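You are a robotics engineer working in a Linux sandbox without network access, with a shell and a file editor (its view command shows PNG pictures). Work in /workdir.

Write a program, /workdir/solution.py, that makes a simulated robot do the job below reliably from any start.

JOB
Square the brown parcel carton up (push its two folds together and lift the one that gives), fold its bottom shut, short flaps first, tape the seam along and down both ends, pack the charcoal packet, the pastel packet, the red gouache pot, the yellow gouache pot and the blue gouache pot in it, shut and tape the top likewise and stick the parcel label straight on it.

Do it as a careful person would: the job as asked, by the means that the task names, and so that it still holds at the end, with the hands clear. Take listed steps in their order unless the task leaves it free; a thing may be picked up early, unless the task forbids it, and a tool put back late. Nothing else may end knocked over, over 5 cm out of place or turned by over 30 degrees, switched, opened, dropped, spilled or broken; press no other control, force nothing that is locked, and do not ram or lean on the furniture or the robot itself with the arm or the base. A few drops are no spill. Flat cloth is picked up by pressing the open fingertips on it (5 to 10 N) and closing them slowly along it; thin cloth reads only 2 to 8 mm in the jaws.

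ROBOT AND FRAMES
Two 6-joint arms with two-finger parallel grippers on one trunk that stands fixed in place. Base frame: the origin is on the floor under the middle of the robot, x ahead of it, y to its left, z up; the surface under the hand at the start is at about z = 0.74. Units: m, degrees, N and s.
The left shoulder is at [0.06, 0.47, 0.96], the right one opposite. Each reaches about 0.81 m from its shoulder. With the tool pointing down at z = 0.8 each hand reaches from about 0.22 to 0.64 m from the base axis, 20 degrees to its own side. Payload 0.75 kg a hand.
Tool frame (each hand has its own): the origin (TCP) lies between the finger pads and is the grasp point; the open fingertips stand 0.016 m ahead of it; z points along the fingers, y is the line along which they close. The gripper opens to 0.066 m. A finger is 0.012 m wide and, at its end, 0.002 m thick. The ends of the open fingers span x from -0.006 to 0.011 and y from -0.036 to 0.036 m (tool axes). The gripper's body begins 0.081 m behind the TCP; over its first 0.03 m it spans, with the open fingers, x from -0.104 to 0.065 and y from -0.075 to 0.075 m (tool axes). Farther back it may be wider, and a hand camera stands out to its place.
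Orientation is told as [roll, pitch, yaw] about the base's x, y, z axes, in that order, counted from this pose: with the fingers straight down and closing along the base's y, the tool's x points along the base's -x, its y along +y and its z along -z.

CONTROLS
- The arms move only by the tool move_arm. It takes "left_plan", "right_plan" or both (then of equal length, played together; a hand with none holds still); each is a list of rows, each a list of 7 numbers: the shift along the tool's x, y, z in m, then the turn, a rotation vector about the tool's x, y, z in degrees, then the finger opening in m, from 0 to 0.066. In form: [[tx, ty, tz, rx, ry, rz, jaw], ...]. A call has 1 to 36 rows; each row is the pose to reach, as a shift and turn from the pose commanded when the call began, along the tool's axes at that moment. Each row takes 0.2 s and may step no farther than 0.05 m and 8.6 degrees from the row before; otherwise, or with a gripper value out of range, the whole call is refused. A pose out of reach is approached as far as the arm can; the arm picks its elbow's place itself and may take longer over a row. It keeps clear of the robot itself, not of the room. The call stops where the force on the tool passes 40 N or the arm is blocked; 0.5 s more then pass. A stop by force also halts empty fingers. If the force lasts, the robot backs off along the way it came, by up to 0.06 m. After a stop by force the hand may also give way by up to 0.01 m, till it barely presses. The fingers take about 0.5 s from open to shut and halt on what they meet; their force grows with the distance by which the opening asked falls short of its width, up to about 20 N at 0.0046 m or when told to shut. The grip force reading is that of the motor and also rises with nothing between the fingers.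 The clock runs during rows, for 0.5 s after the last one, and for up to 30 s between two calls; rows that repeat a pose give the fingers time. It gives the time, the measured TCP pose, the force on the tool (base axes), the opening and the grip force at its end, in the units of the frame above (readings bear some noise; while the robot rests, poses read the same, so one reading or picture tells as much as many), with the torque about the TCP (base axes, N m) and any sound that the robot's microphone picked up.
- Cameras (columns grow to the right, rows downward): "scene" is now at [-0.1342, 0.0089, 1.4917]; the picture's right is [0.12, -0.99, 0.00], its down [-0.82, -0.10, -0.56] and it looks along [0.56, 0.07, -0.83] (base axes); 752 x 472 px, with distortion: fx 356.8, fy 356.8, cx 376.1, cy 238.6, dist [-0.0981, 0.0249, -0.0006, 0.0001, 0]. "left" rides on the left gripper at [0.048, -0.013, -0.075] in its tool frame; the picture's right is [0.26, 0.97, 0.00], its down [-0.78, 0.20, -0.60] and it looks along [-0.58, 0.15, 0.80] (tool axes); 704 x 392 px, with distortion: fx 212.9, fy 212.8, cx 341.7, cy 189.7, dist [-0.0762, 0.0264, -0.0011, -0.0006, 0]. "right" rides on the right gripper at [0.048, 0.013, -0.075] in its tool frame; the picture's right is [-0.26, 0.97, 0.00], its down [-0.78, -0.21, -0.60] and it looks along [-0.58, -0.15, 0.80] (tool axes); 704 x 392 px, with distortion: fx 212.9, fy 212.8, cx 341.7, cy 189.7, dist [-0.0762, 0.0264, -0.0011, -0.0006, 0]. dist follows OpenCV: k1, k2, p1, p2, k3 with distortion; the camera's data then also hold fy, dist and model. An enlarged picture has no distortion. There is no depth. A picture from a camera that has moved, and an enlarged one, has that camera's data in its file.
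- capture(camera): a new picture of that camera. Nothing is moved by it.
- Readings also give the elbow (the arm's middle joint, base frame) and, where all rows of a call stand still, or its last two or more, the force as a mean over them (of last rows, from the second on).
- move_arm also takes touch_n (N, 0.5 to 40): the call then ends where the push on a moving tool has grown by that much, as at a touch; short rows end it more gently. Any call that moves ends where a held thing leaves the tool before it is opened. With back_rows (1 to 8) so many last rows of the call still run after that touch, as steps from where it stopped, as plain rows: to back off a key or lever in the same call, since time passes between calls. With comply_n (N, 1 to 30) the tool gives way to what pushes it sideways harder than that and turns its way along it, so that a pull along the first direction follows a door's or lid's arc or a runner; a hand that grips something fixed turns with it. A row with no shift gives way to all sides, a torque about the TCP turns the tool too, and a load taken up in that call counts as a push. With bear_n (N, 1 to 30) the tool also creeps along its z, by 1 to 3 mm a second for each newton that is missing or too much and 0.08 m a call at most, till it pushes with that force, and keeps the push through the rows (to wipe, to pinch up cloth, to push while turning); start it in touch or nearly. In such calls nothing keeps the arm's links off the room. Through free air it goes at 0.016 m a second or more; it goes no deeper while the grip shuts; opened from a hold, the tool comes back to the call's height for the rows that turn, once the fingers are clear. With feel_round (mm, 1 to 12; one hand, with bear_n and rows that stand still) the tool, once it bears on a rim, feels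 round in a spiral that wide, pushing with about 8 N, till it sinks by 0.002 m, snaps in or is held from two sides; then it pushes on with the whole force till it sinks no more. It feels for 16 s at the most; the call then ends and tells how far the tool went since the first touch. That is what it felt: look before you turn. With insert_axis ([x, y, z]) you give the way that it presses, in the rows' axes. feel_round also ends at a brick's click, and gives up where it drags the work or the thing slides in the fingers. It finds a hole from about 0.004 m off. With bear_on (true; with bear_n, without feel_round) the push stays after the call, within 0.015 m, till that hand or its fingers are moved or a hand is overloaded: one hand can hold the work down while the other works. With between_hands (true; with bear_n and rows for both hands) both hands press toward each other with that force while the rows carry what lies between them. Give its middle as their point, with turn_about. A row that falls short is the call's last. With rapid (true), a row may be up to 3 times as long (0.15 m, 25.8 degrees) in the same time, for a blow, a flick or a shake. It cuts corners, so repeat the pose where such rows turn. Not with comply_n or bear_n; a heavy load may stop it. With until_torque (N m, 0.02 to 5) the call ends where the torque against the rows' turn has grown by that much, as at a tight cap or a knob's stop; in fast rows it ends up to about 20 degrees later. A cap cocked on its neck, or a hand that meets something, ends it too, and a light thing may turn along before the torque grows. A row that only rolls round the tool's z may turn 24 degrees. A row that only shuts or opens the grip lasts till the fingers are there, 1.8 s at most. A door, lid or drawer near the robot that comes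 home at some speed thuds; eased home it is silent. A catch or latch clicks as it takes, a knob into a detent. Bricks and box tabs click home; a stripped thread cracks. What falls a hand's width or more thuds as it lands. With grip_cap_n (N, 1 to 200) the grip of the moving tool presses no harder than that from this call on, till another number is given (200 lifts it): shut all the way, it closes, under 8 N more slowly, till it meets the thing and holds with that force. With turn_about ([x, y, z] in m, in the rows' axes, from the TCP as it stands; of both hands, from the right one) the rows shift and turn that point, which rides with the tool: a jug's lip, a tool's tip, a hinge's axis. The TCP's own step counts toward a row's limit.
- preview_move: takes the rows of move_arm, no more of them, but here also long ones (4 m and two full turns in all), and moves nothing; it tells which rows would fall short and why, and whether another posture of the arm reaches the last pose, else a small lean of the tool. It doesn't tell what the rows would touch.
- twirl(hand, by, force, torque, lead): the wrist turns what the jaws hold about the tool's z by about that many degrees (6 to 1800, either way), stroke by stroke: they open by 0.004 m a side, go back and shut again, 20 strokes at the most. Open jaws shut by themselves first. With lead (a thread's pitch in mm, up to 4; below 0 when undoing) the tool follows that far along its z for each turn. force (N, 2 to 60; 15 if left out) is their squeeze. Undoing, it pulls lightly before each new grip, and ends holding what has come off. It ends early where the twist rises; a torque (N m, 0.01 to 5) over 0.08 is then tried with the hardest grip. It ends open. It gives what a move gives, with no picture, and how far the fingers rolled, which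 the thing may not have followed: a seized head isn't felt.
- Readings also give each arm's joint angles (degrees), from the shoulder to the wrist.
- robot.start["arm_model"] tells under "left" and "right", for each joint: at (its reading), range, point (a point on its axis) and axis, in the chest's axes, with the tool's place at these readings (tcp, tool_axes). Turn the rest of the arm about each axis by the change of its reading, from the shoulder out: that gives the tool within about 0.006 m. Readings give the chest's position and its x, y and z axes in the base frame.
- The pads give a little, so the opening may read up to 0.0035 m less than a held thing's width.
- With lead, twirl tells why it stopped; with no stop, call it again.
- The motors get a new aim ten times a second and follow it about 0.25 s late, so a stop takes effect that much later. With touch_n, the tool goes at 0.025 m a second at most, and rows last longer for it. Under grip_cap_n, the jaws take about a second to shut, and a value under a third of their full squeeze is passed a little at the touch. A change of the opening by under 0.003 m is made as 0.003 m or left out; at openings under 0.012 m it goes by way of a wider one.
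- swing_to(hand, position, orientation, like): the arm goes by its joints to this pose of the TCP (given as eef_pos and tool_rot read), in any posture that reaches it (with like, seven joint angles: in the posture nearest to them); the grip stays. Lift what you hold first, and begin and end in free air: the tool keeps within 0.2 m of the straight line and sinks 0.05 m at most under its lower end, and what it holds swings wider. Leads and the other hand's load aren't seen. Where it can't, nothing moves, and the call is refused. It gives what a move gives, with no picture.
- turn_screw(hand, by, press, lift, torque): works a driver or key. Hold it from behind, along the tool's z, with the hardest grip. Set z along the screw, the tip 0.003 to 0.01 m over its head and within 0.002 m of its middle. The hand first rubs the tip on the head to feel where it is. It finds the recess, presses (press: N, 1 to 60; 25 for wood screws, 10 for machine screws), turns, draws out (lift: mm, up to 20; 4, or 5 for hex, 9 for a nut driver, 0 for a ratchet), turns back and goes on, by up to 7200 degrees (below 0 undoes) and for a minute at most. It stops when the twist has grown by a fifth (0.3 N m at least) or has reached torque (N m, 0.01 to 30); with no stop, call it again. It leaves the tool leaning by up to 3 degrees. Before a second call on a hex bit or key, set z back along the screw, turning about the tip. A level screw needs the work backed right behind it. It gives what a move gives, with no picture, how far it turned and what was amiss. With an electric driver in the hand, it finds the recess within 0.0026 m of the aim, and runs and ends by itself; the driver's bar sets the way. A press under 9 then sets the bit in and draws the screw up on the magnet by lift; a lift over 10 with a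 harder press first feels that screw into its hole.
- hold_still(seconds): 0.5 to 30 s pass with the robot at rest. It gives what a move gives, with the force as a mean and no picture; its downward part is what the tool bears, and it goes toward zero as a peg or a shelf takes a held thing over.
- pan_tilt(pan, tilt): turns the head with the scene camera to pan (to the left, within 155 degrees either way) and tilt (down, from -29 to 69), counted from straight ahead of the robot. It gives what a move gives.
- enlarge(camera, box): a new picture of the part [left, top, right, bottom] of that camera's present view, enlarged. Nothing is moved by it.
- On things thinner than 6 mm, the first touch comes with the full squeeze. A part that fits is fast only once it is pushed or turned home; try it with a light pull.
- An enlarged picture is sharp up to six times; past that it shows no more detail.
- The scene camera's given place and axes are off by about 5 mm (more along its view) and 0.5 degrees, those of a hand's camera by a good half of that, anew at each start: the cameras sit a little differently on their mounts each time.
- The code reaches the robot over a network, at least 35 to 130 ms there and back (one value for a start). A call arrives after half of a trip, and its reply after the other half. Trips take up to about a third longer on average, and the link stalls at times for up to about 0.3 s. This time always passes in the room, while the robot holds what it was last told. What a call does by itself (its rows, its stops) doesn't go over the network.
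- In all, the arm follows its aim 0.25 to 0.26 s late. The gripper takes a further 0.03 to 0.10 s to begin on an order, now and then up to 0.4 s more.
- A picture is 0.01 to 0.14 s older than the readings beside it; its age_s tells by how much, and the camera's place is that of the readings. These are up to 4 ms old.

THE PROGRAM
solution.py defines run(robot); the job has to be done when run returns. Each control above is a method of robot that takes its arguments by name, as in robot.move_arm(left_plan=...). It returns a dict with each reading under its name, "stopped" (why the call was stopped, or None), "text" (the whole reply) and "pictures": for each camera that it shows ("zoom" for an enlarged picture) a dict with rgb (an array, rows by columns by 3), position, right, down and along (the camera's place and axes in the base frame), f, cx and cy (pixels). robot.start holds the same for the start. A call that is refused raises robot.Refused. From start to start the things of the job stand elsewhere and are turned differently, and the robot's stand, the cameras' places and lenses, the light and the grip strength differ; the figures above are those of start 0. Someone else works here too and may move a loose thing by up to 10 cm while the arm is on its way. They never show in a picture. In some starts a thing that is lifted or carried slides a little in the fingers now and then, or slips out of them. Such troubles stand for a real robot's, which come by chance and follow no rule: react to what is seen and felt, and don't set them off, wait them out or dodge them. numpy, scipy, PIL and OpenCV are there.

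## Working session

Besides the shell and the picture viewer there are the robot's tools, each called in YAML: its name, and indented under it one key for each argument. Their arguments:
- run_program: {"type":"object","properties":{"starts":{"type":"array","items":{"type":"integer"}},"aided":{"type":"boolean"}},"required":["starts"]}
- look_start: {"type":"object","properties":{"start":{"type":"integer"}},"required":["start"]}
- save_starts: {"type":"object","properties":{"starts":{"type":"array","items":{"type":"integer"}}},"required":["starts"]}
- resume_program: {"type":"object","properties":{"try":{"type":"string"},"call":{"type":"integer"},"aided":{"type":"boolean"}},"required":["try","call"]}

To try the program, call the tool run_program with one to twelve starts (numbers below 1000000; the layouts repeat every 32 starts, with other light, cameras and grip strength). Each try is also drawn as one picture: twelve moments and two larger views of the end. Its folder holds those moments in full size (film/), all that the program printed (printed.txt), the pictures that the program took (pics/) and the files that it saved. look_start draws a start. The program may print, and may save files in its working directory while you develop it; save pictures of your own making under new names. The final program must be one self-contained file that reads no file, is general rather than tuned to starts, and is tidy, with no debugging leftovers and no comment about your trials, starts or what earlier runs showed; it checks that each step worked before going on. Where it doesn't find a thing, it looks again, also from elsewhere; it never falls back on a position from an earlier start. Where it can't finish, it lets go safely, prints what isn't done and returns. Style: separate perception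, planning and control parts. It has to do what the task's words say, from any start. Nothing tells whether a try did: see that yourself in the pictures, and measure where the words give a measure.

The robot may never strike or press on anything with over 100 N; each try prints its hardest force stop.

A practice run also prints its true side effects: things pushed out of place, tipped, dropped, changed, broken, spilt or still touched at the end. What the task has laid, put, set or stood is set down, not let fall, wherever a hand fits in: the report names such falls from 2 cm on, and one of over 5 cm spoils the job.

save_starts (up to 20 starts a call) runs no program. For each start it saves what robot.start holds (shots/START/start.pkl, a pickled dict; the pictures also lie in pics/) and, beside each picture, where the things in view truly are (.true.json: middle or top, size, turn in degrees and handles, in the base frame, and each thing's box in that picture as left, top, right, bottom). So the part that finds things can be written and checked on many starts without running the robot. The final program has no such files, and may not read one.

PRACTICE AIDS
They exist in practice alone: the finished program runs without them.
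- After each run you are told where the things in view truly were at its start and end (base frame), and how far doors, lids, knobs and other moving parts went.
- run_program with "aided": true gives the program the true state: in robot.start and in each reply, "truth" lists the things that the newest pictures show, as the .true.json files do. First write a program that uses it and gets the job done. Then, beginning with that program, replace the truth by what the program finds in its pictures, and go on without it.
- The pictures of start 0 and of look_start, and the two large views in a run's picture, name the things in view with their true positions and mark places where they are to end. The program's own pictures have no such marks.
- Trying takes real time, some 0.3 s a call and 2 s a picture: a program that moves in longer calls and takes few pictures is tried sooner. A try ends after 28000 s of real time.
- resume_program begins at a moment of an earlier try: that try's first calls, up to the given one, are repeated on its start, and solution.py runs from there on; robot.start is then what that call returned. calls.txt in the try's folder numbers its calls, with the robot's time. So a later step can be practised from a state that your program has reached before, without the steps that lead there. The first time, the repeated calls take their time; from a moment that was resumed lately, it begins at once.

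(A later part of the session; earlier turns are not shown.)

```bash
cd /workdir; sed -n 361,702p dev/src/e_job.py
```

```text
        arms.follow(pushing(-20, 50), step=0.015)
        self.carton = replace(self.carton, short=(90, 90))
        while True:
            arms.follow(pushing(50, 140), step=0.015)
            show(arms, 'short1')
            caught = [hand for hand in HANDS if arms.lag(hand)[2] > 0.02]
            if not caught:
                arms.follow(pushing(140, SHORT_OVERBEND), step=0.015)
                show(arms, 'short')
                arms.wait(10 + 10 * min(self.failures, 2))
                arms.follow(pushing(SHORT_OVERBEND, 140))
            arms.follow(pushing(140, 50))
            if not caught or any(catches[hand] + 1 == len(FLAP_SIDESTEPS) for hand in caught):
                break
            catches.update({hand: catches[hand] + 1 for hand in caught})
        arms.follow({hand: raised(arms.wanted(hand), 0.06) for hand in HANDS})
        if caught:
            raise Trouble("a short flap does not fold in")

    def spread_long_flaps(self, spot):
        """Bends the long flaps outward, to make room for the hands between them."""
        self.bring_carton(spot, 0.03, 12)
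        if max(self.carton.long) < -12:
            return
        arms, carton = self.arms, self.carton.frame
        outward = np.linspace(-22, 72, 12)
        paths = both(spreading, [raised(carton, 0.05)] + [carton] * 12, np.r_[outward[0], outward])
        self.go_to_carton({hand: 0.0 for hand in HANDS}, paths)
        arms.follow(paths, step=0.015)
        show(arms, 'spread')
        arms.follow(both(spreading, [carton] * 3 + [raised(carton, 0.05)], [50, 30, 10, 0]))
        self.carton = replace(self.carton, long=(-SPREAD, -SPREAD))
        self.look_at_carton()
        angles('flap')
        if max(self.carton.long) > -8:
            raise Trouble("a long flap still stands in the way")

    def fold_long_flaps(self):
        """Folds the long flaps shut, and leaves the left hand holding both down."""
        arms, paths = self.arms, folding_long_flaps(self.carton)
        self.go_to_carton({LEFT: HOLDING_JAW, RIGHT: PUSHING_JAW}, paths)
        self.carton = replace(self.carton, long=(60, 60))
        arms.follow(paths, step=0.015, tries=1, hold=6)
        show(arms, 'long'); angles('flap')
        seen = self.eyes.carton(replace(self.carton, long=(90, 90)))
        if seen is None or not close(seen.frame, self.carton.frame, 0.03, 12):
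            raise Trouble("the carton has slid away under the hands")
        self.carton, carton = seen, seen.frame
        arms.follow({LEFT: [raised(arms.wanted(LEFT), 0.006), astride_seam(carton, 0.008), astride_seam(carton, 0.016)]},
                    step=0.012)
        arms.busy.add(LEFT)
        arms.follow({RIGHT: raised(arms.wanted(RIGHT), 0.075)})
        arms.park(RIGHT)
        show(arms, 'astride'); angles('flap')
        if arms.lag(LEFT)[2] > 0.028:
            raise Trouble("the long flaps do not shut")

    def steady_lid(self):
        """Puts the left hand beside a seam that stays shut by itself."""
        path = [beside_seam(self.carton.frame, depth) for depth in (-0.08, -0.02, 0.016)]
        self.go_to_carton({LEFT: HOLDING_JAW}, {LEFT: path})
        self.arms.follow({LEFT: path}, step=0.015)
        self.arms.busy.add(LEFT)

    # Packing --------------------------------------------------------------------------

    def pack(self, good):
        """Takes one of the goods from the board, and sets it down in its slot."""
        self.bring_carton(PACKING_PLACE, 0.03, 14)
        arms, eyes, carton, grip = self.arms, self.eyes, self.carton.frame, goods_grip(good, self.failures > 0)
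        others = [eyes.spot(other, *WORK_AREA[other]) for other in GOODS[GOODS.index(good) + 1:]]
        shape = eyes.shape_of(good, *WORK_AREA[good]) if self.failures else good
        found = eyes.find(shape, *WORK_AREA[good])
        if within(carton, found):
            return
        way_in = [frame @ grip for frame in into_slot(good, carton)]

        def way_down(frame):
            return way_to_goods(shape, frame, grip, carton, [other for other in others if other is not None], way_in)

        arms.grip({LEFT: JAW_OPEN})
        found = self.hover(shape, found, lambda frame: {LEFT: way_down(frame) + way_down(frame)[:1] + way_in})
        high, above, hold = way_down(found)
        arms.follow({LEFT: [high, above]}, hold=1)
        arms.take_up_lag(LEFT)
        seen = eyes.spot(shape, found[:2, 3], 0.11)
        print('   above', None if seen is None else mm(seen[:2, 3] - found[:2, 3]))
        if seen is not None and moved(seen, found, 0.014, 15):
            raise Trouble(f"the {good.name} has been moved")
        arms.follow({LEFT: hold}, step=0.012)
        if arms.lag(LEFT)[2] > 0.007:
            raise Trouble(f"a finger has come down on the {good.name}")
        print(good.name, 'found', fr(found), 'true', tru(good.name))
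        arms.grip({LEFT: 0.0}, GENTLE_GRIP)
        show(arms, 'grip', [LEFT])
        if not 0.034 < arms.width(LEFT) < 0.056:
            raise Trouble(f"the {good.name} is not in the jaws")
        try:
            arms.follow({LEFT: [high, *way_in[:3]]}, step=0.02, hold=1)
        except Slipped:
            raise
        except Trouble:
            arms.follow({LEFT: [way_in[0], high, hold]})
            raise
        arms.take_up_lag(LEFT)
        arms.follow({LEFT: raised(way_in[3], 0.003 + 0.012 * (self.failures > 0))}, step=0.008)
        arms.feel_down(LEFT, 0.008 + 0.012 * (self.failures > 0))
        show(arms, 'set', [LEFT]); inhand(self, good, grip)
        arms.grip({LEFT: arms.width(LEFT) + 0.009})
        arms.follow({LEFT: [raised(way_in[3], 0.03), way_in[1], way_in[0]]}, step=0.015)
        inhand(self, good, grip)

    # Taping ---------------------------------------------------------------------------

    def take_gun(self):
        """Lifts the gun in a light grip, so that it swings down onto its rest, and then grips it hard."""
        arms, carton = self.arms, self.carton.frame
        strokes = [gun_on(carton, *waypoint) for stroke in STROKES for waypoint in stroke.coming]
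        for _ in range(TRIES):
            way = way_to_seam(self.gun, carton)
            self.grasp_gun(gun_hold, SWINGING_GRIP, lifting(self.gun) + [frame @ gun_grip() for frame in way + strokes])
            self.hold_gun((GUN_HANG, GUN_SLIDE))
            try:
                arms.follow({RIGHT: lifting(self.gun)}, step=0.015, hold=3)
                arms.grip({RIGHT: 0.0}, FULL_GRIP)
                show(arms, 'lifted', [RIGHT], True)
                self.move_gun(way_to_seam(self.gun, carton))
                self.look_at_held_gun(sideways=True)
                if abs(self.hang[0] - GUN_HANG) < 7:
                    return
                print('  !! HANG', DEV.n, self.hang)
                self.put_gun_down()
            except Slipped:
                print('  !! SLIPPED', DEV.n)
                self.let_go_of_gun()
            self.settle_gun()
        raise Trouble("the gun keeps sliding in the jaws")

    def hold_gun(self, hang):
        """Notes how the gun hangs in the right hand, or with None that it does not."""
        self.hang, self.grip = hang, None if hang is None else gun_grip(*hang)
        self.arms.load[RIGHT] = NO_LOAD if hang is None else (GUN_MASS, place(invert(self.grip), GUN_WEIGHT_AT))
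        (self.arms.busy.discard if hang is None else self.arms.busy.add)(RIGHT)

    def look_at_held_gun(self, sideways):
        """How far the gun has slid along its handle shows only where the camera sees it from the side."""
        seen = self.eyes.held_gun(self.hang, (5, 0.008 * sideways))
        self.hold_gun(self.hang if seen is None else seen)

    def move_gun(self, frames, **options):
        self.arms.follow({RIGHT: [frame @ self.grip for frame in frames]}, **options)

    def roll(self, waypoints, shift, **options):
        seam = self.carton.frame @ pose(shift)
        self.move_gun([gun_on(seam, *waypoint) for waypoint in waypoints], **options)

    def held_gun_frame(self):
        return self.arms.wanted(RIGHT) @ invert(self.grip)

    def roller_lag(self):
        roller = place(invert(self.grip), ROLLER)
        return place(self.arms.measured(RIGHT), roller) - place(self.arms.wanted(RIGHT), roller)

    def stroke(self, stroke, shift):
        """Lays tape along one face. Gives how often it is heard to come off the roll."""
        arms, pressing, rolling = self.arms, np.array(stroke.pressing, float), np.array(stroke.rolling)
        normal = unit(self.carton.frame[:3, :3] @ (pressing[0] * -X if pressing[0] else Z))
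        self.roll(stroke.coming, shift, step=0.015)
        arms.anchor(RIGHT)
        self.look_at_held_gun(sideways=False)
        depth, heard = -0.016, arms.sounds.count("rip")
        self.roll([stroke.coming[-1], rolling[0] + depth * pressing], shift, step=0.01, hold=1)
        arms.take_up_lag(RIGHT)
        while depth < stroke.deepest and self.roller_lag() @ normal < stroke.firm:
            depth += np.clip(0.6 * (stroke.firm - self.roller_lag() @ normal), 0.004, 0.006)
            self.roll([rolling[0] + depth * pressing], shift, step=0.005, hold=1)
        leaving = stroke.leaving
        for waypoint in rolling:
            self.roll([waypoint + depth * pressing], shift, step=0.007, angle=3)
            if waypoint[1] < 0.02: rep = gunrep(self, waypoint + depth * pressing)
            if np.linalg.norm(np.cross(self.roller_lag(), normal)) > SNAGGED_LAG:
                print('  !! SNAG', DEV.n, mm(self.roller_lag()))
                leaving = stroke.coming[::-1]
                break
            depth = min(depth + np.clip(stroke.firm - self.roller_lag() @ normal, 0.0, 0.002), stroke.deepest + 0.004)
        print(rep, 'depth', mm(depth), 'rips', arms.sounds.count('rip') - heard, 'shift', mm(shift))
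        self.roll(leaving, shift, step=0.012)
        return arms.sounds.count("rip") - heard

    def tape(self, astride):
        """Tapes the seam that the left hand holds shut, and goes again over what is seen to have stayed bare."""
        arms, eyes = self.arms, self.eyes
        for _ in range(3):
            self.carton = eyes.carton(self.carton, behind=gun_bulk(self.held_gun_frame())) or self.carton
            carton = self.carton.frame
            for stroke in [stroke for stroke in STROKES if stroke in self.untaped]:
                if stroke in STROKES[2:] and astride:
                    if ALONG_FAR_HALF in self.untaped:
                        break
                    arms.follow({LEFT: [astride_seam(carton, -0.02), beside_seam(carton, -0.02), beside_seam(carton, 0.016)]},
                                step=0.015)
                    astride = False
                sidestep = stroke.sidesteps[self.passes[stroke] % len(stroke.sidesteps)]
                self.passes[stroke] += 1
                if self.stroke(stroke, self.untaped[stroke] + sidestep * Y) > 1:
                    del self.untaped[stroke]
            self.move_gun(off_carton(carton, self.held_gun_frame()) + [beyond_carton(carton)])
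            self.review_tape(eyes.look(place(carton, LID * Z), 0.17), STROKES[1:])
            if not self.untaped:
                return
            self.look_at_held_gun(sideways=True)

    def review_tape(self, view, strokes):
        """Notes which of the strokes a picture shows to be done, and shifts the others toward their bare spots.

        Tells whether it shows that of all of them.
        """
        telling = True
        for stroke in strokes:
            shown = [taped(view, self.carton.frame, spot, stroke.contrast) for spot in stroke.spots]
            print('   tape', STROKES.index(stroke), ''.join({None: '?', True: '#', False: '.'}[s] for s in shown))
            bare = [spot for spot, covered in zip(stroke.spots, shown) if covered is False]
            if bare:
                self.untaped[stroke] = np.clip(np.mean(bare, axis=0) - np.mean(stroke.spots, axis=0), -0.008, 0.008)
            elif None in shown:
                telling = False
            else:
                self.untaped.pop(stroke, None)
        return telling

    def inspect_tape(self):
        """Looks over the whole length of the tape, with the hands off the carton."""
        arms, carton = self.arms, self.look_at_carton(*self.carton.sprung())
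        self.review_tape(self.eyes.look(place(carton, LID * Z), 0.17), STROKES[1:])
        way = behind_far_wall(carton)
        arms.grip({RIGHT: JAW_OPEN})
        arms.travel(RIGHT, way)
        for tool in way[1:]:
            arms.follow({RIGHT: tool})
            if self.review_tape(self.eyes.look_from(RIGHT), [UP_FAR_WALL]):
                break
        arms.follow({RIGHT: way[0]})
        self.park()
        if self.untaped:
            raise Trouble("the tape has not taken all along")

    def put_gun_down(self):
        """Stands the gun on its roller and lowers the handle, in a light grip that lets it swing back."""
        arms, carton = self.arms, self.carton.frame
        way = way_to_seam(self.gun_rest, carton)[::-1]
        leaving = off_carton(carton, arms.wanted(RIGHT) @ invert(gun_grip())) + way[:1]
        arms.follow({RIGHT: [frame @ gun_grip() for frame in leaving]})
        self.look_at_held_gun(sideways=True)
        arms.follow({RIGHT: [frame @ gun_grip() for frame in way]})
        touching_down, *lowering = laying_down(self.gun_rest, *self.hang)
        arms.follow({RIGHT: [raised(touching_down, 0.09), raised(touching_down, 0.01)]})
        arms.follow({RIGHT: raised(touching_down, -0.004)}, step=0.005)
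        arms.grip({RIGHT: 0.0}, SWINGING_GRIP)
        arms.load[RIGHT] = NO_LOAD
        arms.follow({RIGHT: lowering}, step=0.012)
        show(arms, 'flat', [RIGHT]); print(tru('red tape gun'))
        self.let_go_of_gun()

    # Labelling ------------------------------------------------------------------------

    def peel_label(self, later):
        """Pinches the end of the label that stands out from its feeder, and peels it off."""
        arms = self.arms
        arms.grip({RIGHT: 0.03})
        label = self.hover(LABEL, self.eyes.find(LABEL, *WORK_AREA[LABEL]),
                           lambda frame: {RIGHT: to_label(frame) + peeling(frame) + later})
        arms.follow({RIGHT: to_label(label)[:3]}, step=0.015, hold=1)
        arms.take_up_lag(RIGHT)
        arms.follow({RIGHT: to_label(label)[2:]}, step=0.008, hold=1)
        arms.grip({RIGHT: 0.0}, FULL_GRIP)
        arms.busy.add(RIGHT)
        arms.follow({RIGHT: peeling(label)}, step=0.008)
        pic(self, 'peeled')

    def stick_label(self):
        spot = label_place(self.look_at_carton())
        if not (self.failures and self.eyes.stuck_label(spot) is not None):
            self.peel_label([frame @ label_grip() for frame in [raised(laying(spot)[0], 0.06)] + laying(spot)])
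            self.carton = self.eyes.carton(self.carton) or self.carton
            self.lay_label(label_place(self.carton.frame))

    def lay_label(self, spot):
        """Lays the label on from its free end, which the left hand then holds while the right one lets go."""
        arms, eyes, grip, frames = self.arms, self.eyes, label_grip(), laying(spot)
        arms.follow({RIGHT: raised(frames[0], 0.06) @ grip})
        for height in (0.035, 0.018):
            arms.follow({RIGHT: raised(frames[0], height) @ grip}, step=0.008, hold=1)
            arms.take_up_lag(RIGHT)
            pic(self, 'hover')
            seen = eyes.held_label()
            if seen is None and eyes.spot(LABEL, *WORK_AREA[LABEL]) is not None:
                raise Trouble("the label has stayed on its feeder")
            grip = grip if seen is None else seen
        arms.follow({RIGHT: [frame @ grip for frame in [raised(frames[0], 0.012)] + frames]}, step=0.005)
        pic(self, 'laid')
        pressing = [on_label(spot, 0.015, depth, PUSHING_JAW) for depth in (-0.08, -0.01, 0.006)]
        arms.grip({LEFT: PUSHING_JAW})
        arms.travel(LEFT, pressing)
        arms.follow({LEFT: pressing}, step=0.012)
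        arms.busy.discard(RIGHT)
        arms.grip({RIGHT: 0.012})
        arms.follow({RIGHT: off_label(arms.wanted(RIGHT), spot)}, step=0.006)
        pic(self, 'off')
        arms.follow({LEFT: pressing[0]})

    def press_label(self):
        """Presses the label down spot by spot, and checks that it lies straight."""
        arms, label = self.arms, self.find_stuck_label()
        for jaw in (0.022, 0.056):
            dabs = dabbing(label, jaw)
            arms.grip({LEFT: jaw})
            arms.travel(LEFT, [raised(dabs[0][0], 0.05), *dabs[0], *dabs[-1]])
            for over, on in dabs:
                arms.follow({LEFT: [raised(arms.wanted(LEFT), 0.015), over, on]}, step=0.012, hold=1)
            show(arms, 'dab', [LEFT])
            arms.follow({LEFT: raised(arms.wanted(LEFT), 0.06)})
        if not close(self.find_stuck_label(), label_place(self.carton.frame), 0.03, 6):
            raise Trouble("the label is not straight")
        print(lab(), truebox())

    def find_stuck_label(self):
        label = self.eyes.stuck_label(label_place(self.look_at_carton()))
        if label is None:
            raise Trouble("the label is not on the carton")
        return label


def run(robot):
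    job = Job(robot)
    steps = job.steps()
    for index, (name, step) in enumerate(steps):
        try:
            job.attempt(step)
        except Trouble as trouble:
            print(f"Stopped because {trouble}. Not done: {', '.join(name for name, _ in steps[index:])}.")
            return
    print("The parcel is packed, taped and labelled.")
```

```bash
cd /workdir; cat dev/src/b_control.py; cat dev/pv.py
```

```text
# ======================================================================================
# Control: arm model
# ======================================================================================

SHOULDER = {LEFT: np.array([0.06, 0.47, 0.96]), RIGHT: np.array([0.06, -0.47, 0.96])}
MIRROR = {LEFT: -1, RIGHT: 1}
UPPER_ARM, FOREARM, HAND = np.array([0.06, 0.0, 0.3]), 0.3, 0.2
EASY_STRETCH = 0.574
NEAREST_WRIST = 0.2          # to the shoulder's upright axis; any nearer and the arm meets the robot's body
FARTHEST_LADEN_WRIST = 0.54  # any farther and the shoulder can hardly lift the tape gun
JOINT_LOW = np.array([-174, -103, 3, -174, -104, -174])
JOINT_HIGH = np.array([174, 69, 177, 174, 125, 174])
FLANGE = np.column_stack([-Z, Y, X])
PARK_JOINTS = np.array([0.0, -22.0, 112.0, 0.0, 90.0, 0.0])


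def chain(hand, joints):
    """The tool pose, and a point on and the direction of each joint's axis."""
    side, shoulder = MIRROR[hand], SHOULDER[hand]
    waist = turn(Z, side * joints[0])
    upper = waist @ turn(Y, joints[1])
    elbow = shoulder + upper @ UPPER_ARM
    fore = upper @ turn(Y, joints[2] - 90)
    wrist = elbow + FOREARM * fore[:, 0]
    twisted = fore @ turn(X, side * joints[3])
    bent = twisted @ turn(Y, joints[4])
    flange = bent @ turn(X, side * joints[5])
    points = np.array([shoulder, shoulder, elbow, elbow, wrist, wrist])
    axes = np.array([side * Z, waist[:, 1], waist[:, 1], side * fore[:, 0], twisted[:, 1], side * bent[:, 0]])
    return pose(wrist + HAND * flange[:, 0], flange @ FLANGE), points, axes


def tool_at(hand, joints):
    return chain(hand, joints)[0]


def corrected(hand, tool, joints, offset):
    """The true pose of a tool whose joint readings are off by the given angles."""
    return tool_at(hand, joints + offset) @ invert(tool_at(hand, joints)) @ tool


def stretch(hand, tool):
    """The distance from the shoulder to the wrist."""
    return np.linalg.norm(backed(tool, HAND)[:3, 3] - SHOULDER[hand])


def wrist_radius(hand, tool):
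    """The distance from the shoulder's upright axis to the wrist."""
    return np.linalg.norm(backed(tool, HAND)[:2, 3] - SHOULDER[hand][:2])


def postures(hand, tool):
    """The elbow-up joint angles within range that reach a tool pose."""
    side = MIRROR[hand]
    wrist = tool[:3, 3] - HAND * tool[:3, 2] - SHOULDER[hand]
    out, span, upper = np.hypot(*wrist[:2]), np.linalg.norm(wrist), np.linalg.norm(UPPER_ARM)
    cosine = (upper ** 2 + span ** 2 - FOREARM ** 2) / (2 * upper * span)
    if abs(cosine) > 1:
        return []
    waist = np.degrees(np.arctan2(wrist[1], wrist[0]))
    rise = np.arctan2(wrist[2], out) + np.arccos(cosine)
    shoulder = np.degrees(np.arctan2(UPPER_ARM[2], UPPER_ARM[0]) - rise)
    droop = -np.degrees(np.arctan2(wrist[2] - upper * np.sin(rise), out - upper * np.cos(rise)))
    local = (turn(Z, waist) @ turn(Y, droop)).T @ tool[:3, :3] @ FLANGE.T
    roll = np.degrees(np.arctan2(local[1, 0], -local[2, 0]))
    bend = np.degrees(np.arccos(np.clip(local[0, 0], -1, 1)))
    rest = (turn(X, roll) @ turn(Y, bend)).T @ local
    twist = np.degrees(np.arctan2(rest[2, 1], rest[1, 1]))
    arm = [side * waist, shoulder, droop - shoulder + 90]
    found = [np.array(arm + [side * wrap(roll + flip), sign * bend, side * wrap(twist + flip)])
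             for flip, sign in ((0, 1), (180, -1))]
    return [joints for joints in found if (joints >= JOINT_LOW).all() and (joints <= JOINT_HIGH).all()]


def nearest_posture(hand, tool, like):
    return min(postures(hand, tool), key=lambda joints: np.abs(joints - like).sum(), default=None)


def subdivide(paths, step, angle):
    """Waypoint lists of equal length, cut into equally many small steps."""
    fine = {hand: [] for hand in paths}
    for index in range(1, len(next(iter(paths.values())))):
        gaps = np.array([apart(path[index - 1], path[index]) for path in paths.values()])
        count = max(1, int(np.ceil((gaps / [step, angle]).max() - 1e-6)))
        for hand, path in paths.items():
            fine[hand] += [blend(path[index - 1], path[index], (i + 1) / count) for i in range(count)]
    return fine


def worst_jump(hand, joints, path):
    """The largest joint step while following a path from a posture."""
    worst = 0.0
    for tool in subdivide({hand: [path[0]] + list(path)}, 0.02, 5)[hand]:
        following = nearest_posture(hand, tool, joints)
        if following is None:
            return np.inf
        worst, joints = max(worst, np.abs(following - joints).max()), following
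    return worst


def posture_for(hand, path, like):
    """Joint angles at the start of a path from which all of it can be followed, or None."""
    rated = [(max(worst_jump(hand, joints, path), 15) + 0.01 * np.abs(joints - like).sum(), joints)
             for joints in postures(hand, path[0])]
    return min((item for item in rated if item[0] < 50), key=lambda item: item[0], default=(0, None))[1]


def joint_steps(first, stations, angle=7):
    """Postures a few degrees apart on straight lines through the stations."""
    steps = []
    for begin, goal in zip([first] + list(stations), stations):
        count = max(1, int(np.ceil(np.abs(goal - begin).max() / angle)))
        steps += list(np.linspace(begin, goal, count + 1)[1:])
    return steps


def parked(joints):
    """The parked arm with about the same wrist angles."""
    return np.r_[PARK_JOINTS[:3], joints[3], np.copysign(np.clip(abs(joints[4]), 20, 90), joints[4]), joints[5]]


def stays_high(hand, first, second):
    """Whether the fingertips stay about as high on the way as at its lower end, or above all things."""
    tips = np.array([tool_at(hand, joints)[:3, 3] for joints in np.linspace(first, second, 13)])
    floor = np.where(np.abs(tips[:, 1]) > 0.3, 0.93, 1.05)
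    return bool((tips[:, 2] > np.minimum(floor, min(tips[0, 2], tips[-1, 2]) - 0.01)).all())


def way_between(hand, first, second):
    """Stations from one posture to another. The wrist bends through straight only in the parked arm."""
    if first[4] * second[4] > 0:
        direct = stays_high(hand, first, second) and np.abs(second - first)[3:].max() < 100
        return [second] if direct else [parked(first), parked(second), second]
    before = np.r_[PARK_JOINTS[:3], (first[3] + second[3]) / 2, np.copysign(20, first[4]), (first[5] + second[5]) / 2]
    return [parked(first), before, before * [1, 1, 1, 1, -1, 1], parked(second), second]


def sag_and_friction(hand, joints, load):
    """By how much each soft joint sinks under gravity, and trails behind when it turns."""
    tool, points, axes = chain(hand, joints)
    shoulder, elbow, wrist = points[::2]

    def lever(point):
        return -np.cross(axes, point - points)[:, 2]

    torque = (0.8 * lever((shoulder + elbow) / 2) * [1, 1, 0, 0, 0, 0]
              + 0.7 * lever((elbow + wrist) / 2) * [1, 1, 1, 0, 0, 0]
              + lever(0.55 * wrist + 0.45 * tool[:3, 3]) + load[0] * lever(place(tool, load[1])))
    sag = torque * [0, -1.56, -0.57, -4.76, -2.75, 0] + [0, -0.13, -0.15, 0, 0, 0]
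    return sag, np.abs(torque) * [0, 0.46, 0.61, 0, 0, 0] + [0.17, 0.64, 0.18, 0.17, 0.25, 0.17]


# ======================================================================================
# Control: moving the arms
# ======================================================================================

NO_LOAD = (0.0, np.zeros(3))
MAX_ROWS, ROW_STEP, ROW_ANGLE = 36, 0.048, 8.3


@dataclass
class Aim:
    """Where a hand is meant to be, and the command that brings its soft joints there."""
    wanted: np.ndarray
    joints: np.ndarray
    command: np.ndarray
    drag: np.ndarray = field(default_factory=lambda: np.zeros(6))


class Arms:
    """Moves the hands along wanted poses, making up for the joints' sag and friction."""

    def __init__(self, robot):
        self.robot = robot
        self.reading = robot.start
        self.sounds = []
        self.busy = set()
        self.adrift = set()  # hands whose commanded pose is known only roughly
        self.load = {hand: NO_LOAD for hand in HANDS}
        self.offset = {hand: np.zeros(6) for hand in HANDS}
        self.trim = {hand: np.zeros(6) for hand in HANDS}
        self.jaw = {hand: min(self.width(hand), JAW_OPEN) for hand in HANDS}
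        self.aim = {hand: self._aim_here(hand) for hand in HANDS}

    def call(self, name, **arguments):
        try:
            reply = getattr(self.robot, name)(**arguments)
        except self.robot.Refused as refusal:
            raise Trouble(f"{name} was refused: {refusal}") from refusal
        if "left_eef_pos" in reply:
            self.reading = reply
        self.sounds += [sound.strip() for sound in str(reply.get("heard") or "").split(",") if sound]
        return reply

    def told(self, hand):
        """The tool pose and the joint angles as the motors read them."""
        rotation = Rotation.from_euler("xyz", self.reading[hand + "_tool_rot"], degrees=True)
        return (pose(self.reading[hand + "_eef_pos"], rotation.as_matrix() @ DOWN),
                np.delete(self.reading[hand + "_joint angles"], 2))

    def measured(self, hand):
        return corrected(hand, *self.told(hand), self.offset[hand])

    def joints(self, hand):
        return self.told(hand)[1] + self.offset[hand]

    def width(self, hand):
        return self.reading[hand + "_grip_width"]

    def force(self, hand):
        """The force on the tool; the joints' friction shows in it too."""
        return np.array(self.reading[hand + "_wrist_force"])

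    def wanted(self, hand):
        return self.aim[hand].wanted

    def lag(self, hand):
        """How far the hand is held off its wanted place; it grows with the force of a contact."""
        return self.measured(hand)[:3, 3] - self.wanted(hand)[:3, 3]

    def set_offset(self, hand, offset):
        """Takes on new errors of the joint readings; the hand stays where it is."""
        aim = self.aim[hand]
        aim.joints = aim.joints + offset - self.offset[hand]
        aim.wanted, self.offset[hand] = tool_at(hand, aim.joints), offset

    def free_hands(self):
        """The hands that hold nothing and are up in the air."""
        return [hand for hand in HANDS if hand not in self.busy and self.wanted(hand)[2, 3] > TABLE_Z + 0.07]

    def _aim_here(self, hand):
        here = self.measured(hand)
        joints = nearest_posture(hand, here, self.joints(hand))
        return Aim(here, self.joints(hand) if joints is None else joints, self.told(hand)[0])

    def _aim_next(self, hand, last, joints, wanted):
        drag = np.clip(last.drag + (joints - last.joints) / 0.12, -1, 1)
        sag, friction = sag_and_friction(hand, joints, self.load[hand])
        command = tool_at(hand, joints - self.offset[hand] + sag + friction * drag + self.trim[hand])
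        return Aim(wanted, joints, command, drag)

    def _aims_along(self, hand, path):
        aims = [self.aim[hand]]
        for wanted in path:
            joints = nearest_posture(hand, wanted, aims[-1].joints)
            if joints is None or np.abs(joints - aims[-1].joints).max() > 100:
                raise Trouble(f"the {hand} hand cannot reach {wanted[:3, 3].round(2)}")
            aims.append(self._aim_next(hand, aims[-1], joints, wanted))
        return aims

    def _send(self, aims, options):
        """Plays lists of aims, the first of each being the present one. False after a stop."""
        commands = subdivide({hand: [aim.command for aim in aims[hand]] for hand in aims}, ROW_STEP, ROW_ANGLE)
        origins = {hand: aims[hand][0].command for hand in aims}
        count = len(next(iter(commands.values())))
        for part in np.array_split(np.arange(count), -(-count // MAX_ROWS)):
            plans = {}
            for hand in aims:
                plans[hand + "_plan"] = self._rows(hand, [invert(origins[hand]) @ commands[hand][index] for index in part])
                origins[hand] = commands[hand][part[-1]]
            idle = {hand: self.told(hand)[0] for hand in HANDS if hand not in aims}
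            reply = self.call("move_arm", **plans, **options)
            if reply["stopped"] or any("out of reach" in key for key in reply):
                self.adrift.update(aims)
                self.aim.update({hand: self._aim_here(hand) for hand in aims})
                if reply["stopped"]:
                    self._restore(idle)
                if "left the tool" in (reply["stopped"] or ""):
                    raise Slipped("something has slipped out of the jaws")
                return False
        self.aim.update({hand: aims[hand][-1] for hand in aims})
        return True

    def _restore(self, idle):
        """A stop also turns the command of a resting hand into its measured pose; this gives the old one again."""
        for hand, tool in idle.items():
            self.adrift.add(hand)
            steps = subdivide({hand: [np.eye(4), invert(tool) @ self.aim[hand].command]}, ROW_STEP, ROW_ANGLE)[hand]
            self.call("move_arm", **{hand + "_plan": self._rows(hand, steps)})

    def _rows(self, hand, changes):
        return [[*change[:3, 3].tolist(), *turn_vector(change[:3, :3]).tolist(), float(self.jaw[hand])]
                for change in changes]

    def move(self, paths, step=0.025, angle=5.5, jaws=None, hold=0, **options):
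        """Moves hands together through their waypoints. False if a force stopped them."""
        paths = {hand: [path] if isinstance(path, np.ndarray) else list(path) for hand, path in paths.items()}
        count = max(map(len, paths.values()), default=1)
        for hand, opening in (jaws or {}).items():
            self.jaw[hand] = opening
            paths.setdefault(hand, [self.wanted(hand)] * count)
        fine = subdivide({hand: [self.wanted(hand)] + path for hand, path in paths.items()}, step, angle)
        return self._send({hand: self._aims_along(hand, path + path[-1:] * hold) for hand, path in fine.items()},
                          options)

    def follow(self, paths, tries=3, despite_slip=False, **options):
        """As move, but after a stop it goes on from the nearest part of the paths."""
        paths = {hand: [path] if isinstance(path, np.ndarray) else list(path) for hand, path in paths.items()}
        paths = subdivide({hand: [self.wanted(hand)] + path for hand, path in paths.items()},
                          options.get("step", 0.025), options.get("angle", 5.5))
        for _ in range(tries):
            try:
                if self.move(paths, **options):
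                    return
            except Slipped:
                if not despite_slip:
                    raise
            gaps = sum(np.array([apart(self.measured(hand), tool) for tool in path]) @ [1, 0.003]
                       for hand, path in paths.items())
            paths = {hand: path[int(np.argmin(gaps)):] for hand, path in paths.items()}
        raise Trouble("something is in the way of the hands")

    def grip(self, jaws, force=None):
        options = {} if force is None else {"grip_cap_n": force}
        self.move({}, jaws=jaws, hold=3 if force is None else 7, **options)

    def wait(self, seconds):
        self.call("hold_still", seconds=seconds)

    def synchronise(self, hand):
        """Gives an absolute command near where the hand is, for the relative moves to count from."""
        joints = self.aim[hand].joints
        aim = self._aim_next(hand, self.aim[hand], joints, tool_at(hand, joints))
        angles = Rotation.from_matrix(aim.command[:3, :3] @ DOWN).as_euler("xyz", degrees=True)
        self.call("swing_to", hand=hand, position=aim.command[:3, 3].tolist(), orientation=angles.tolist(),
                  like=np.insert(joints, 2, 0).tolist())
        self.aim[hand] = aim
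        self.adrift.discard(hand)

    def anchor(self, hand):
        """Synchronises a hand that is in free air, if there is cause for it and its posture allows."""
        if hand in self.adrift or np.linalg.norm(self.lag(hand)) > 0.009:
            with suppress(Trouble):
                self.synchronise(hand)

    def glide(self, hand, stations):
        """Goes by the joints through the given postures, in free air."""
        self.trim[hand] = np.zeros(6)
        for _ in range(3):
            aims = [self.aim[hand]]
            for joints in joint_steps(aims[0].joints, stations):
                aims.append(self._aim_next(hand, aims[-1], joints, tool_at(hand, joints)))
            if self._send({hand: aims}, {}):
                return self.anchor(hand)
            steps = np.array([aim.joints for aim in aims])
            stations = steps[np.abs(steps - self.aim[hand].joints).sum(axis=1).argmin():]
        raise Trouble(f"the {hand} arm is blocked")

    def park(self, hand):
        """Takes a hand that is clear of things out of the camera's view."""
        joints = self.aim[hand].joints
        if not self.parked(hand):
            self.glide(hand, [parked(joints)])

    def parked(self, *hands):
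        return any(np.abs(self.aim[hand].joints[:3] - PARK_JOINTS[:3]).max() < 5 for hand in hands)

    def travel(self, hand, path):
        """Goes to the start of a path in a posture that suits all of it."""
        now = self.aim[hand].joints
        joints = posture_for(hand, path, now)
        if joints is None:
            raise Trouble(f"the {hand} hand has no posture for {path[0][:3, 3].round(2)}")
        self.glide(hand, way_between(hand, now, joints))

    def take_up_lag(self, *hands):
        """From the next move on, makes up for what the hands now lag by in free air."""
        for hand in hands:
            joints = nearest_posture(hand, self.measured(hand), self.aim[hand].joints)
            if joints is not None:
                self.trim[hand] = np.clip(self.trim[hand] + self.aim[hand].joints - joints, -3, 3)

    def feel_down(self, hand, depth=0.012):
        """Lowers a hand by small steps until it rests on something. False if it meets nothing."""
        for _ in range(int(depth / 0.002) + 1):
            before = self.measured(hand)[2, 3]
            if not self.move({hand: raised(self.wanted(hand), -0.002)}, hold=1):
                return False
            if before - self.measured(hand)[2, 3] < 0.0005 and self.lag(hand)[2] > 0.002:
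                return True
        return False
"""views from the pics/ folder of any run"""
from ds import *
import json
def picture(run,start,n):
    f='/workdir/runs/%03d_start%d/pics/%03d_zoom'%(run,start,n); j=json.load(open(f+'.json')); j['rgb']=cv2.imread(f+'.png')[...,::-1].copy(); return j
def tablehue(run,start):
    n=min(int(f[-12:-9]) for f in glob.glob('/workdir/runs/%03d_start%d/pics/???_zoom.png'%(run,start)))
    v=View(picture(run,start,n)); spots=block(np.linspace(0.55, 0.85, 30), np.linspace(-0.05, 0.4, 30), (TABLE_Z,))
    return tuple(np.median(v.sample(h,spots)) for h in (v.red,v.yellow))
def pview(run,start,n,mount=np.eye(4)):
    v=View(picture(run,start,n),mount,tablehue(run,start)); v.hide([DECK]+[c for h in HANDS for c in robot_solids(h,PARK_JOINTS,JAW_OPEN)]); return v
def draw(v,ev,frames,thing):
    im=v.rgb[...,::-1].astype(np.uint8).copy(); e=cv2.cvtColor((127+127*ev).astype(np.uint8),cv2.COLOR_GRAY2BGR)
    for F,col in zip(frames,((0,255,0),(0,0,255),(255,0,255),(0,255,255),(255,255,0))):
        for c in thing.at(F):
            for i in (im,e): cv2.polylines(i,[cv2.convexHull(v.project(c).astype(np.int32))],True,col,1)
    return np.hstack([im,e])
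if __name__=='__main__':
    ims=[]; t=GOODS[0]
    for run,s,n,tr,near,reach in ((85,27,626,(.225,.354,85),(.41,.41),.3),(85,27,623,(.225,.354,85),(.41,.41),.2),(85,28,390,(.348,.574,-1),(.41,.41),.2),(85,28,393,(.348,.574,-1),(.348,.574),.11)):
        v=pview(run,s,n); ev=v.only_seen(t.colour(v)); Fs=[level(*tr[:2],BOARD_Z,tr[2])]
        for st in search(v,ev,t.solids,t.foot+.017,near,reach,t.yaws):
            r=sighting(v,ev,t,st); print(s,n,np.round(st,3),None if r is None else (r[0][:3,3].round(3),round(yaw_of(r[0])),round(r[1],2)))
            if r: Fs.append(r[0]); print('      ',np.round(agreement(v,ev,t.at(r[0])),2))
        print('  true',np.round(agreement(v,ev,t.at(Fs[0])),2),rim_share(v,ev,t.at(Fs[0])))
        ims.append(cv2.resize(draw(v,ev,Fs,t),(1300,408)))
    cv2.imwrite('a.png',np.vstack(ims[1:]))
```

```bash
cd /workdir/dev; python3 pv.py; cat ds.py | head -30; cat layouts.py; cat chain.sh; cat dry.py | head -80
```

```text
27 626 [ 0.69   0.586 -6.   ] None
27 626 [ 0.218  0.362 84.   ] None
27 626 [ 0.262  0.11  60.   ] (array([0.245, 0.047, 0.748]), 68, np.float64(0.47))
       [0.76 0.55 0.  ]
27 626 [0.454 0.142 6.   ] None
  true [0.46 0.5  0.48] 0.0
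27 623 [ 0.218  0.362 84.   ] None
27 623 [ 0.406  0.586 12.   ] None
27 623 [ 0.61   0.586 -6.   ] None
27 623 [ 0.422  0.358 24.   ] None
  true [0.47 0.55 0.43] 0.001948051948051948
28 390 [0.35  0.566 0.   ] (array([0.35 , 0.572, 0.748]), 0, np.float64(0.82))
       [1.   0.92 0.03]
  true [1.   0.9  0.06] 0.06909090909090909
28 393 [0.348 0.566 0.   ] (array([0.35 , 0.571, 0.748]), 0, np.float64(0.86))
       [1.   0.94 0.02]
  true [1.   0.9  0.05] 0.07946127946127945
import sys,glob,pickle,cv2,numpy as np,os
sys.dont_write_bytecode=True
for f in sorted(glob.glob('/workdir/dev/src/*.py')): exec(compile(open(f).read(),f,'exec'))
np.set_printoptions(precision=3,suppress=True,linewidth=200)
mm=lambda v:np.round(np.asarray(v)*1e3).astype(int)
def folders(run): return sorted(glob.glob('/workdir/runs/%03d_*'%run),key=lambda d:int(d.split('start')[-1]))
def shots(run,tag=None,start=None):
    out=[]
    for d in folders(run):
        st=int(d.split('start')[-1])
        if start is not None and st not in np.atleast_1d(start) or not os.path.exists(d+'/shots.pkl'): continue
        for s in pickle.load(open(d+'/shots.pkl','rb')):
            if tag is None or s['tag'].startswith(tag):
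                s['pic']['rgb']=cv2.imdecode(s['pic']['rgb'],1); s['start']=st; s['run']=run; out.append(s)
    return out
def tile(ims,cols,scale=1,labels=None,out='/workdir/dev/a.png'):
    h,w=ims[0].shape[:2]; w,h=int(w*scale),int(h*scale); I=[]
    for i,im in enumerate(ims):
        im=cv2.resize(np.ascontiguousarray(im[:,:,::-1] if im.ndim==3 else np.dstack([im]*3)),(w,h),interpolation=cv2.INTER_AREA)
        if labels: cv2.putText(im,str(labels[i]),(3,14),0,.5,(0,0,0),3); cv2.putText(im,str(labels[i]),(3,14),0,.5,(0,255,255),1)
        I.append(im)
    I+=[np.zeros_like(I[0])]*(-len(I)%cols); cv2.imwrite(out,np.vstack([np.hstack(I[i:i+cols]) for i in range(0,len(I),cols)]))
def sheet(S,cols,scale): tile([s['pic']['rgb'] for s in S],cols,scale,['%d %s %d'%(s['start'],s['tag'],s['n']) for s in S])
def proj(c,P):
    P=np.atleast_2d(P)-c['position']; z=P@c['along']; x=P@c['right']/z; y=P@c['down']/z
    k1,k2,p1,p2,k3=c.get('dist',[0]*5); r=x*x+y*y; g=1+k1*r+k2*r*r
    return np.column_stack([c['f']*(x*g+2*p1*x*y+p2*(r+2*x*x))+c['cx'],c.get('fy',c['f'])*(y*g+p1*(r+2*y*y)+2*p2*x*y)+c['cy']])
def onz(c,uv,z):
    uv=np.atleast_2d(np.asarray(uv,float)); K=np.array([[c['f'],0,c['cx']],[0,c.get('fy',c['f']),c['cy']],[0,0,1]])
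    n=cv2.undistortPointsIter(uv.reshape(-1,1,2),K,np.asarray(c.get('dist',np.zeros(5)),float),None,None,(3,40,1e-8)).reshape(-1,2)
import json,glob,numpy as np
def layout(s):
    T={}
    for f in glob.glob('/workdir/shots/%d/**/*.true.json'%s,recursive=True):
        j=json.load(open(f)); j=j if isinstance(j,list) else j.get('things',j)
        for t in j: T[t['name']]=t
    return T
if __name__=='__main__':
  for s in range(32):
    T=layout(s); g=lambda n:'%3d %3d'%tuple(np.array(T[n]['centre'][:2])*1e3) if n in T else '  ?   ?'
    print('%2d'%s,'yaw %4d'%T.get('parcel goods board',{'yaw':999})['yaw'],' | '.join(g(n) for n in ('charcoal packet','pastel packet','red gouache pot','yellow gouache pot','blue gouache pot','small canvas')))
#!/bin/bash
# chain.sh FROM TO : builds the dev program that runs steps FROM..TO
cd /workdir; (echo "FROM=${1:-None}; TO=${2:-None}"; cat dev/exp_chain.py) > dev/exp.py; python3 dev/build.py dev
"""offline kinematic dry run of solution.py: perception returns what is expected; warns of jumps, stretched arms, table/deck/hand-hand contact"""
import sys,os,pickle,re,traceback,numpy as np
sys.path.insert(0,'/workdir'); os.makedirs('/tmp/dry',exist_ok=True); os.chdir('/tmp/dry'); sys.dont_write_bytecode=True
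import solution as S
from scipy.spatial import ConvexHull
class Fake:
    dry=True
    class Refused(Exception): pass
    start=pickle.load(open('/workdir/shots/3/start.pkl','rb'))
    def __getattr__(s,name):
        def f(**kw):
            if name in('capture','enlarge'): p=s.start['pictures']; return dict(stopped=None,pictures={**p,'zoom':p['scene']})
            for k in('left_plan','right_plan'):
                if k in kw: assert len(kw[k])<=36; W.t+=.2*len(kw[k])/(1+('left_plan' in kw and 'right_plan' in kw))
            W.t+=.6+kw.get('seconds',0); return dict(stopped=None)
        return f
class W: t=0; seen=set(); world={}; width={}
A=S.Arms
A.measured=(lambda o:lambda s,h:s.aim[h].wanted if hasattr(s,'aim') else o(s,h))(A.measured)
A.joints=(lambda o:lambda s,h:s.aim[h].joints if hasattr(s,'aim') else o(s,h))(A.joints)
def _lag(J):
    C=J.carton.frame; r=S.place(S.invert(C)@J.arms.wanted('right')@S.invert(J.grip),S.ROLLER); dz=S.LID+.012-r[2]; du=S.END+.012-abs(r[0])
    return C[:3,:3]@(np.zeros(3) if min(dz,du)<0 else dz*S.Z if dz<du else du*np.sign(r[0])*S.X)
S.Job.roller_lag=_lag
A.feel_down=lambda s,*a,**k:False
S.Eyes.sight_fingertips=lambda s,h:2; S.Eyes.update_calibration=lambda s:0
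S.refine=lambda f,start,steps:np.array(start,float); S.agreement=lambda *a:(1,1,0)
S.Room.around=lambda s,p:.02
def caller(): return [f for f in traceback.extract_stack() if f.filename.endswith('solution.py')]
def _locate(v,t,near,reach):
    R=S.DEV.job.gun_rest
    if t is S.LABEL: return S.level(*map(float,os.environ.get('LAB','.42 -.46').split()),t.foot,float(os.environ.get('LY',0)))
    if t is S.GUN and R is not None and np.linalg.norm(R[:2,3]-near)<.002: return R
    return S.level(*near,t.foot,-90 if t is S.FLAT_CARTON else 0)
S.locate=_locate
A.width=(lambda o:lambda s,h:o(s,h) if not hasattr(s,'jaw') else s.jaw[h] or {'gun':.022,'pack':.043,'lab':.0005}.get(next((k for f in caller()[::-1] for k in('gun','pack','lab') if k in f.name),0),.004))(A.width)
if os.path.exists('/workdir/dev/dry_patch.py'): exec(open('/workdir/dev/dry_patch.py').read())
def warn(kind,msg):
    w=[f for f in caller() if f.name not in('roll','move_gun','stroke','hover','look_again','_send','move','follow','glide','travel','reach','run','dev_run','park')][-1]
    if (kind,w.lineno) not in W.seen: W.seen.add((kind,w.lineno)); print(f'   ! {msg} in {w.name}:{w.lineno} {w.line[:60]}')
BODY=[S.block((-.03,.03),(-.075,.075),(-.16,-.081)),S.block((-.104,0),(-.025,.025),(-.12,-.081)),S.block((0,.065),(-.02,.02),(-.11,-.07))]
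def cloud(T): return np.vstack([S.place(T,b) for b in BODY])
def dense(B): return np.vstack([(B[:,None]*w+B[None]*(1-w)).reshape(-1,3) for w in(.5,.25,.1)])
HC=np.vstack([dense(b) for b in BODY])
def arm_cloud(h,q,w):
    T,p,_=S.chain(h,q); F=np.array([[x,sd*(w/2+.012),z] for x in(-.008,.012) for sd in(-1,1) for z in np.arange(-.08,.017,.016)])
    L=np.vstack([np.linspace(a,b,12) for a,b in((p[2],p[4]),(p[4],S.backed(T,.15)[:3,3]))])
    out=[S.place(T,HC),S.place(T,F),L-.03*S.Z]
    if h=='right' and s_load(h): out+=[S.place(T@S.invert(S.DEV.job.grip),dense(b[::3])) for b in S.GUN_BULK]
    return np.vstack(out)
def s_load(h): return getattr(S.DEV.job,'grip',None) is not None
def gap(P,solids):
    g=9
    for B in solids:
        E=np.array([B[4]-B[0],B[2]-B[0],B[1]-B[0]]); n=np.linalg.norm(E,axis=1); L=(P-B[0])@(E/n[:,None]).T
        g=min(g,np.linalg.norm(np.maximum(np.maximum(-L,L-n),0),axis=1).min())
    return g
_send=A._send
def send(s,aims,opt):
    for h,a in aims.items():
        Q=np.array([x.joints for x in a]); j=abs(np.diff(Q,axis=0)).max()
        if j>22: warn('j'+h,f'{h} jump {j:.0f}')
        if Q[:,2].min()<50: warn('q'+h,f'{h} q3min {Q[:,2].min():.0f}')
        P=np.vstack([cloud(x.wanted) for x in a])
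        if P[:,2].min()<.765: warn('t'+h,f'{h} body z {P[:,2].min():.3f}')
        if h=='right' and s_load(h):
            G=np.vstack([S.place(x.wanted@S.invert(S.DEV.job.grip),dense(b[::3])) for x in a for b in S.GUN_BULK]); z=G[G[:,0]<.19,2].min(initial=1)
            if z<.85: warn('g',f'gun over deck z {z:.3f}')
        if P[P[:,0]<.19,2].min(initial=1)<.845: warn('d'+h,f'{h} over deck z {P[P[:,0]<.19,2].min():.3f}')
    C=getattr(S.DEV.job,'carton',None)
    if isinstance(C,S.Carton) and any(f.name=='glide' or f.name=='move_gun' and not any(g.name=='stroke' for g in caller()) for f in caller()):
        for h,a in aims.items():
            g=min(gap(arm_cloud(h,x.joints,s.jaw[h]),C.solids()) for x in a[1:])
            if g<.02: warn('c'+h,f'{h} glides {g*1e3:.0f} mm from carton')
    n=max(map(len,aims.values())); g=9
    for i in range(n):
        T=[aims[h][min(i,len(aims[h])-1)].wanted if h in aims else s.aim[h].wanted for h in S.HANDS]
        if np.linalg.norm(T[0][:3,3]-T[1][:3,3])<.4:
            for a,b in((0,1),(1,0)):
                P=S.place(S.invert(T[b]),np.vstack([S.place(T[a],(x[:,None]*w+x[None]*(1-w)).reshape(-1,3)) for x in BODY for w in(.5,.25)]))
```

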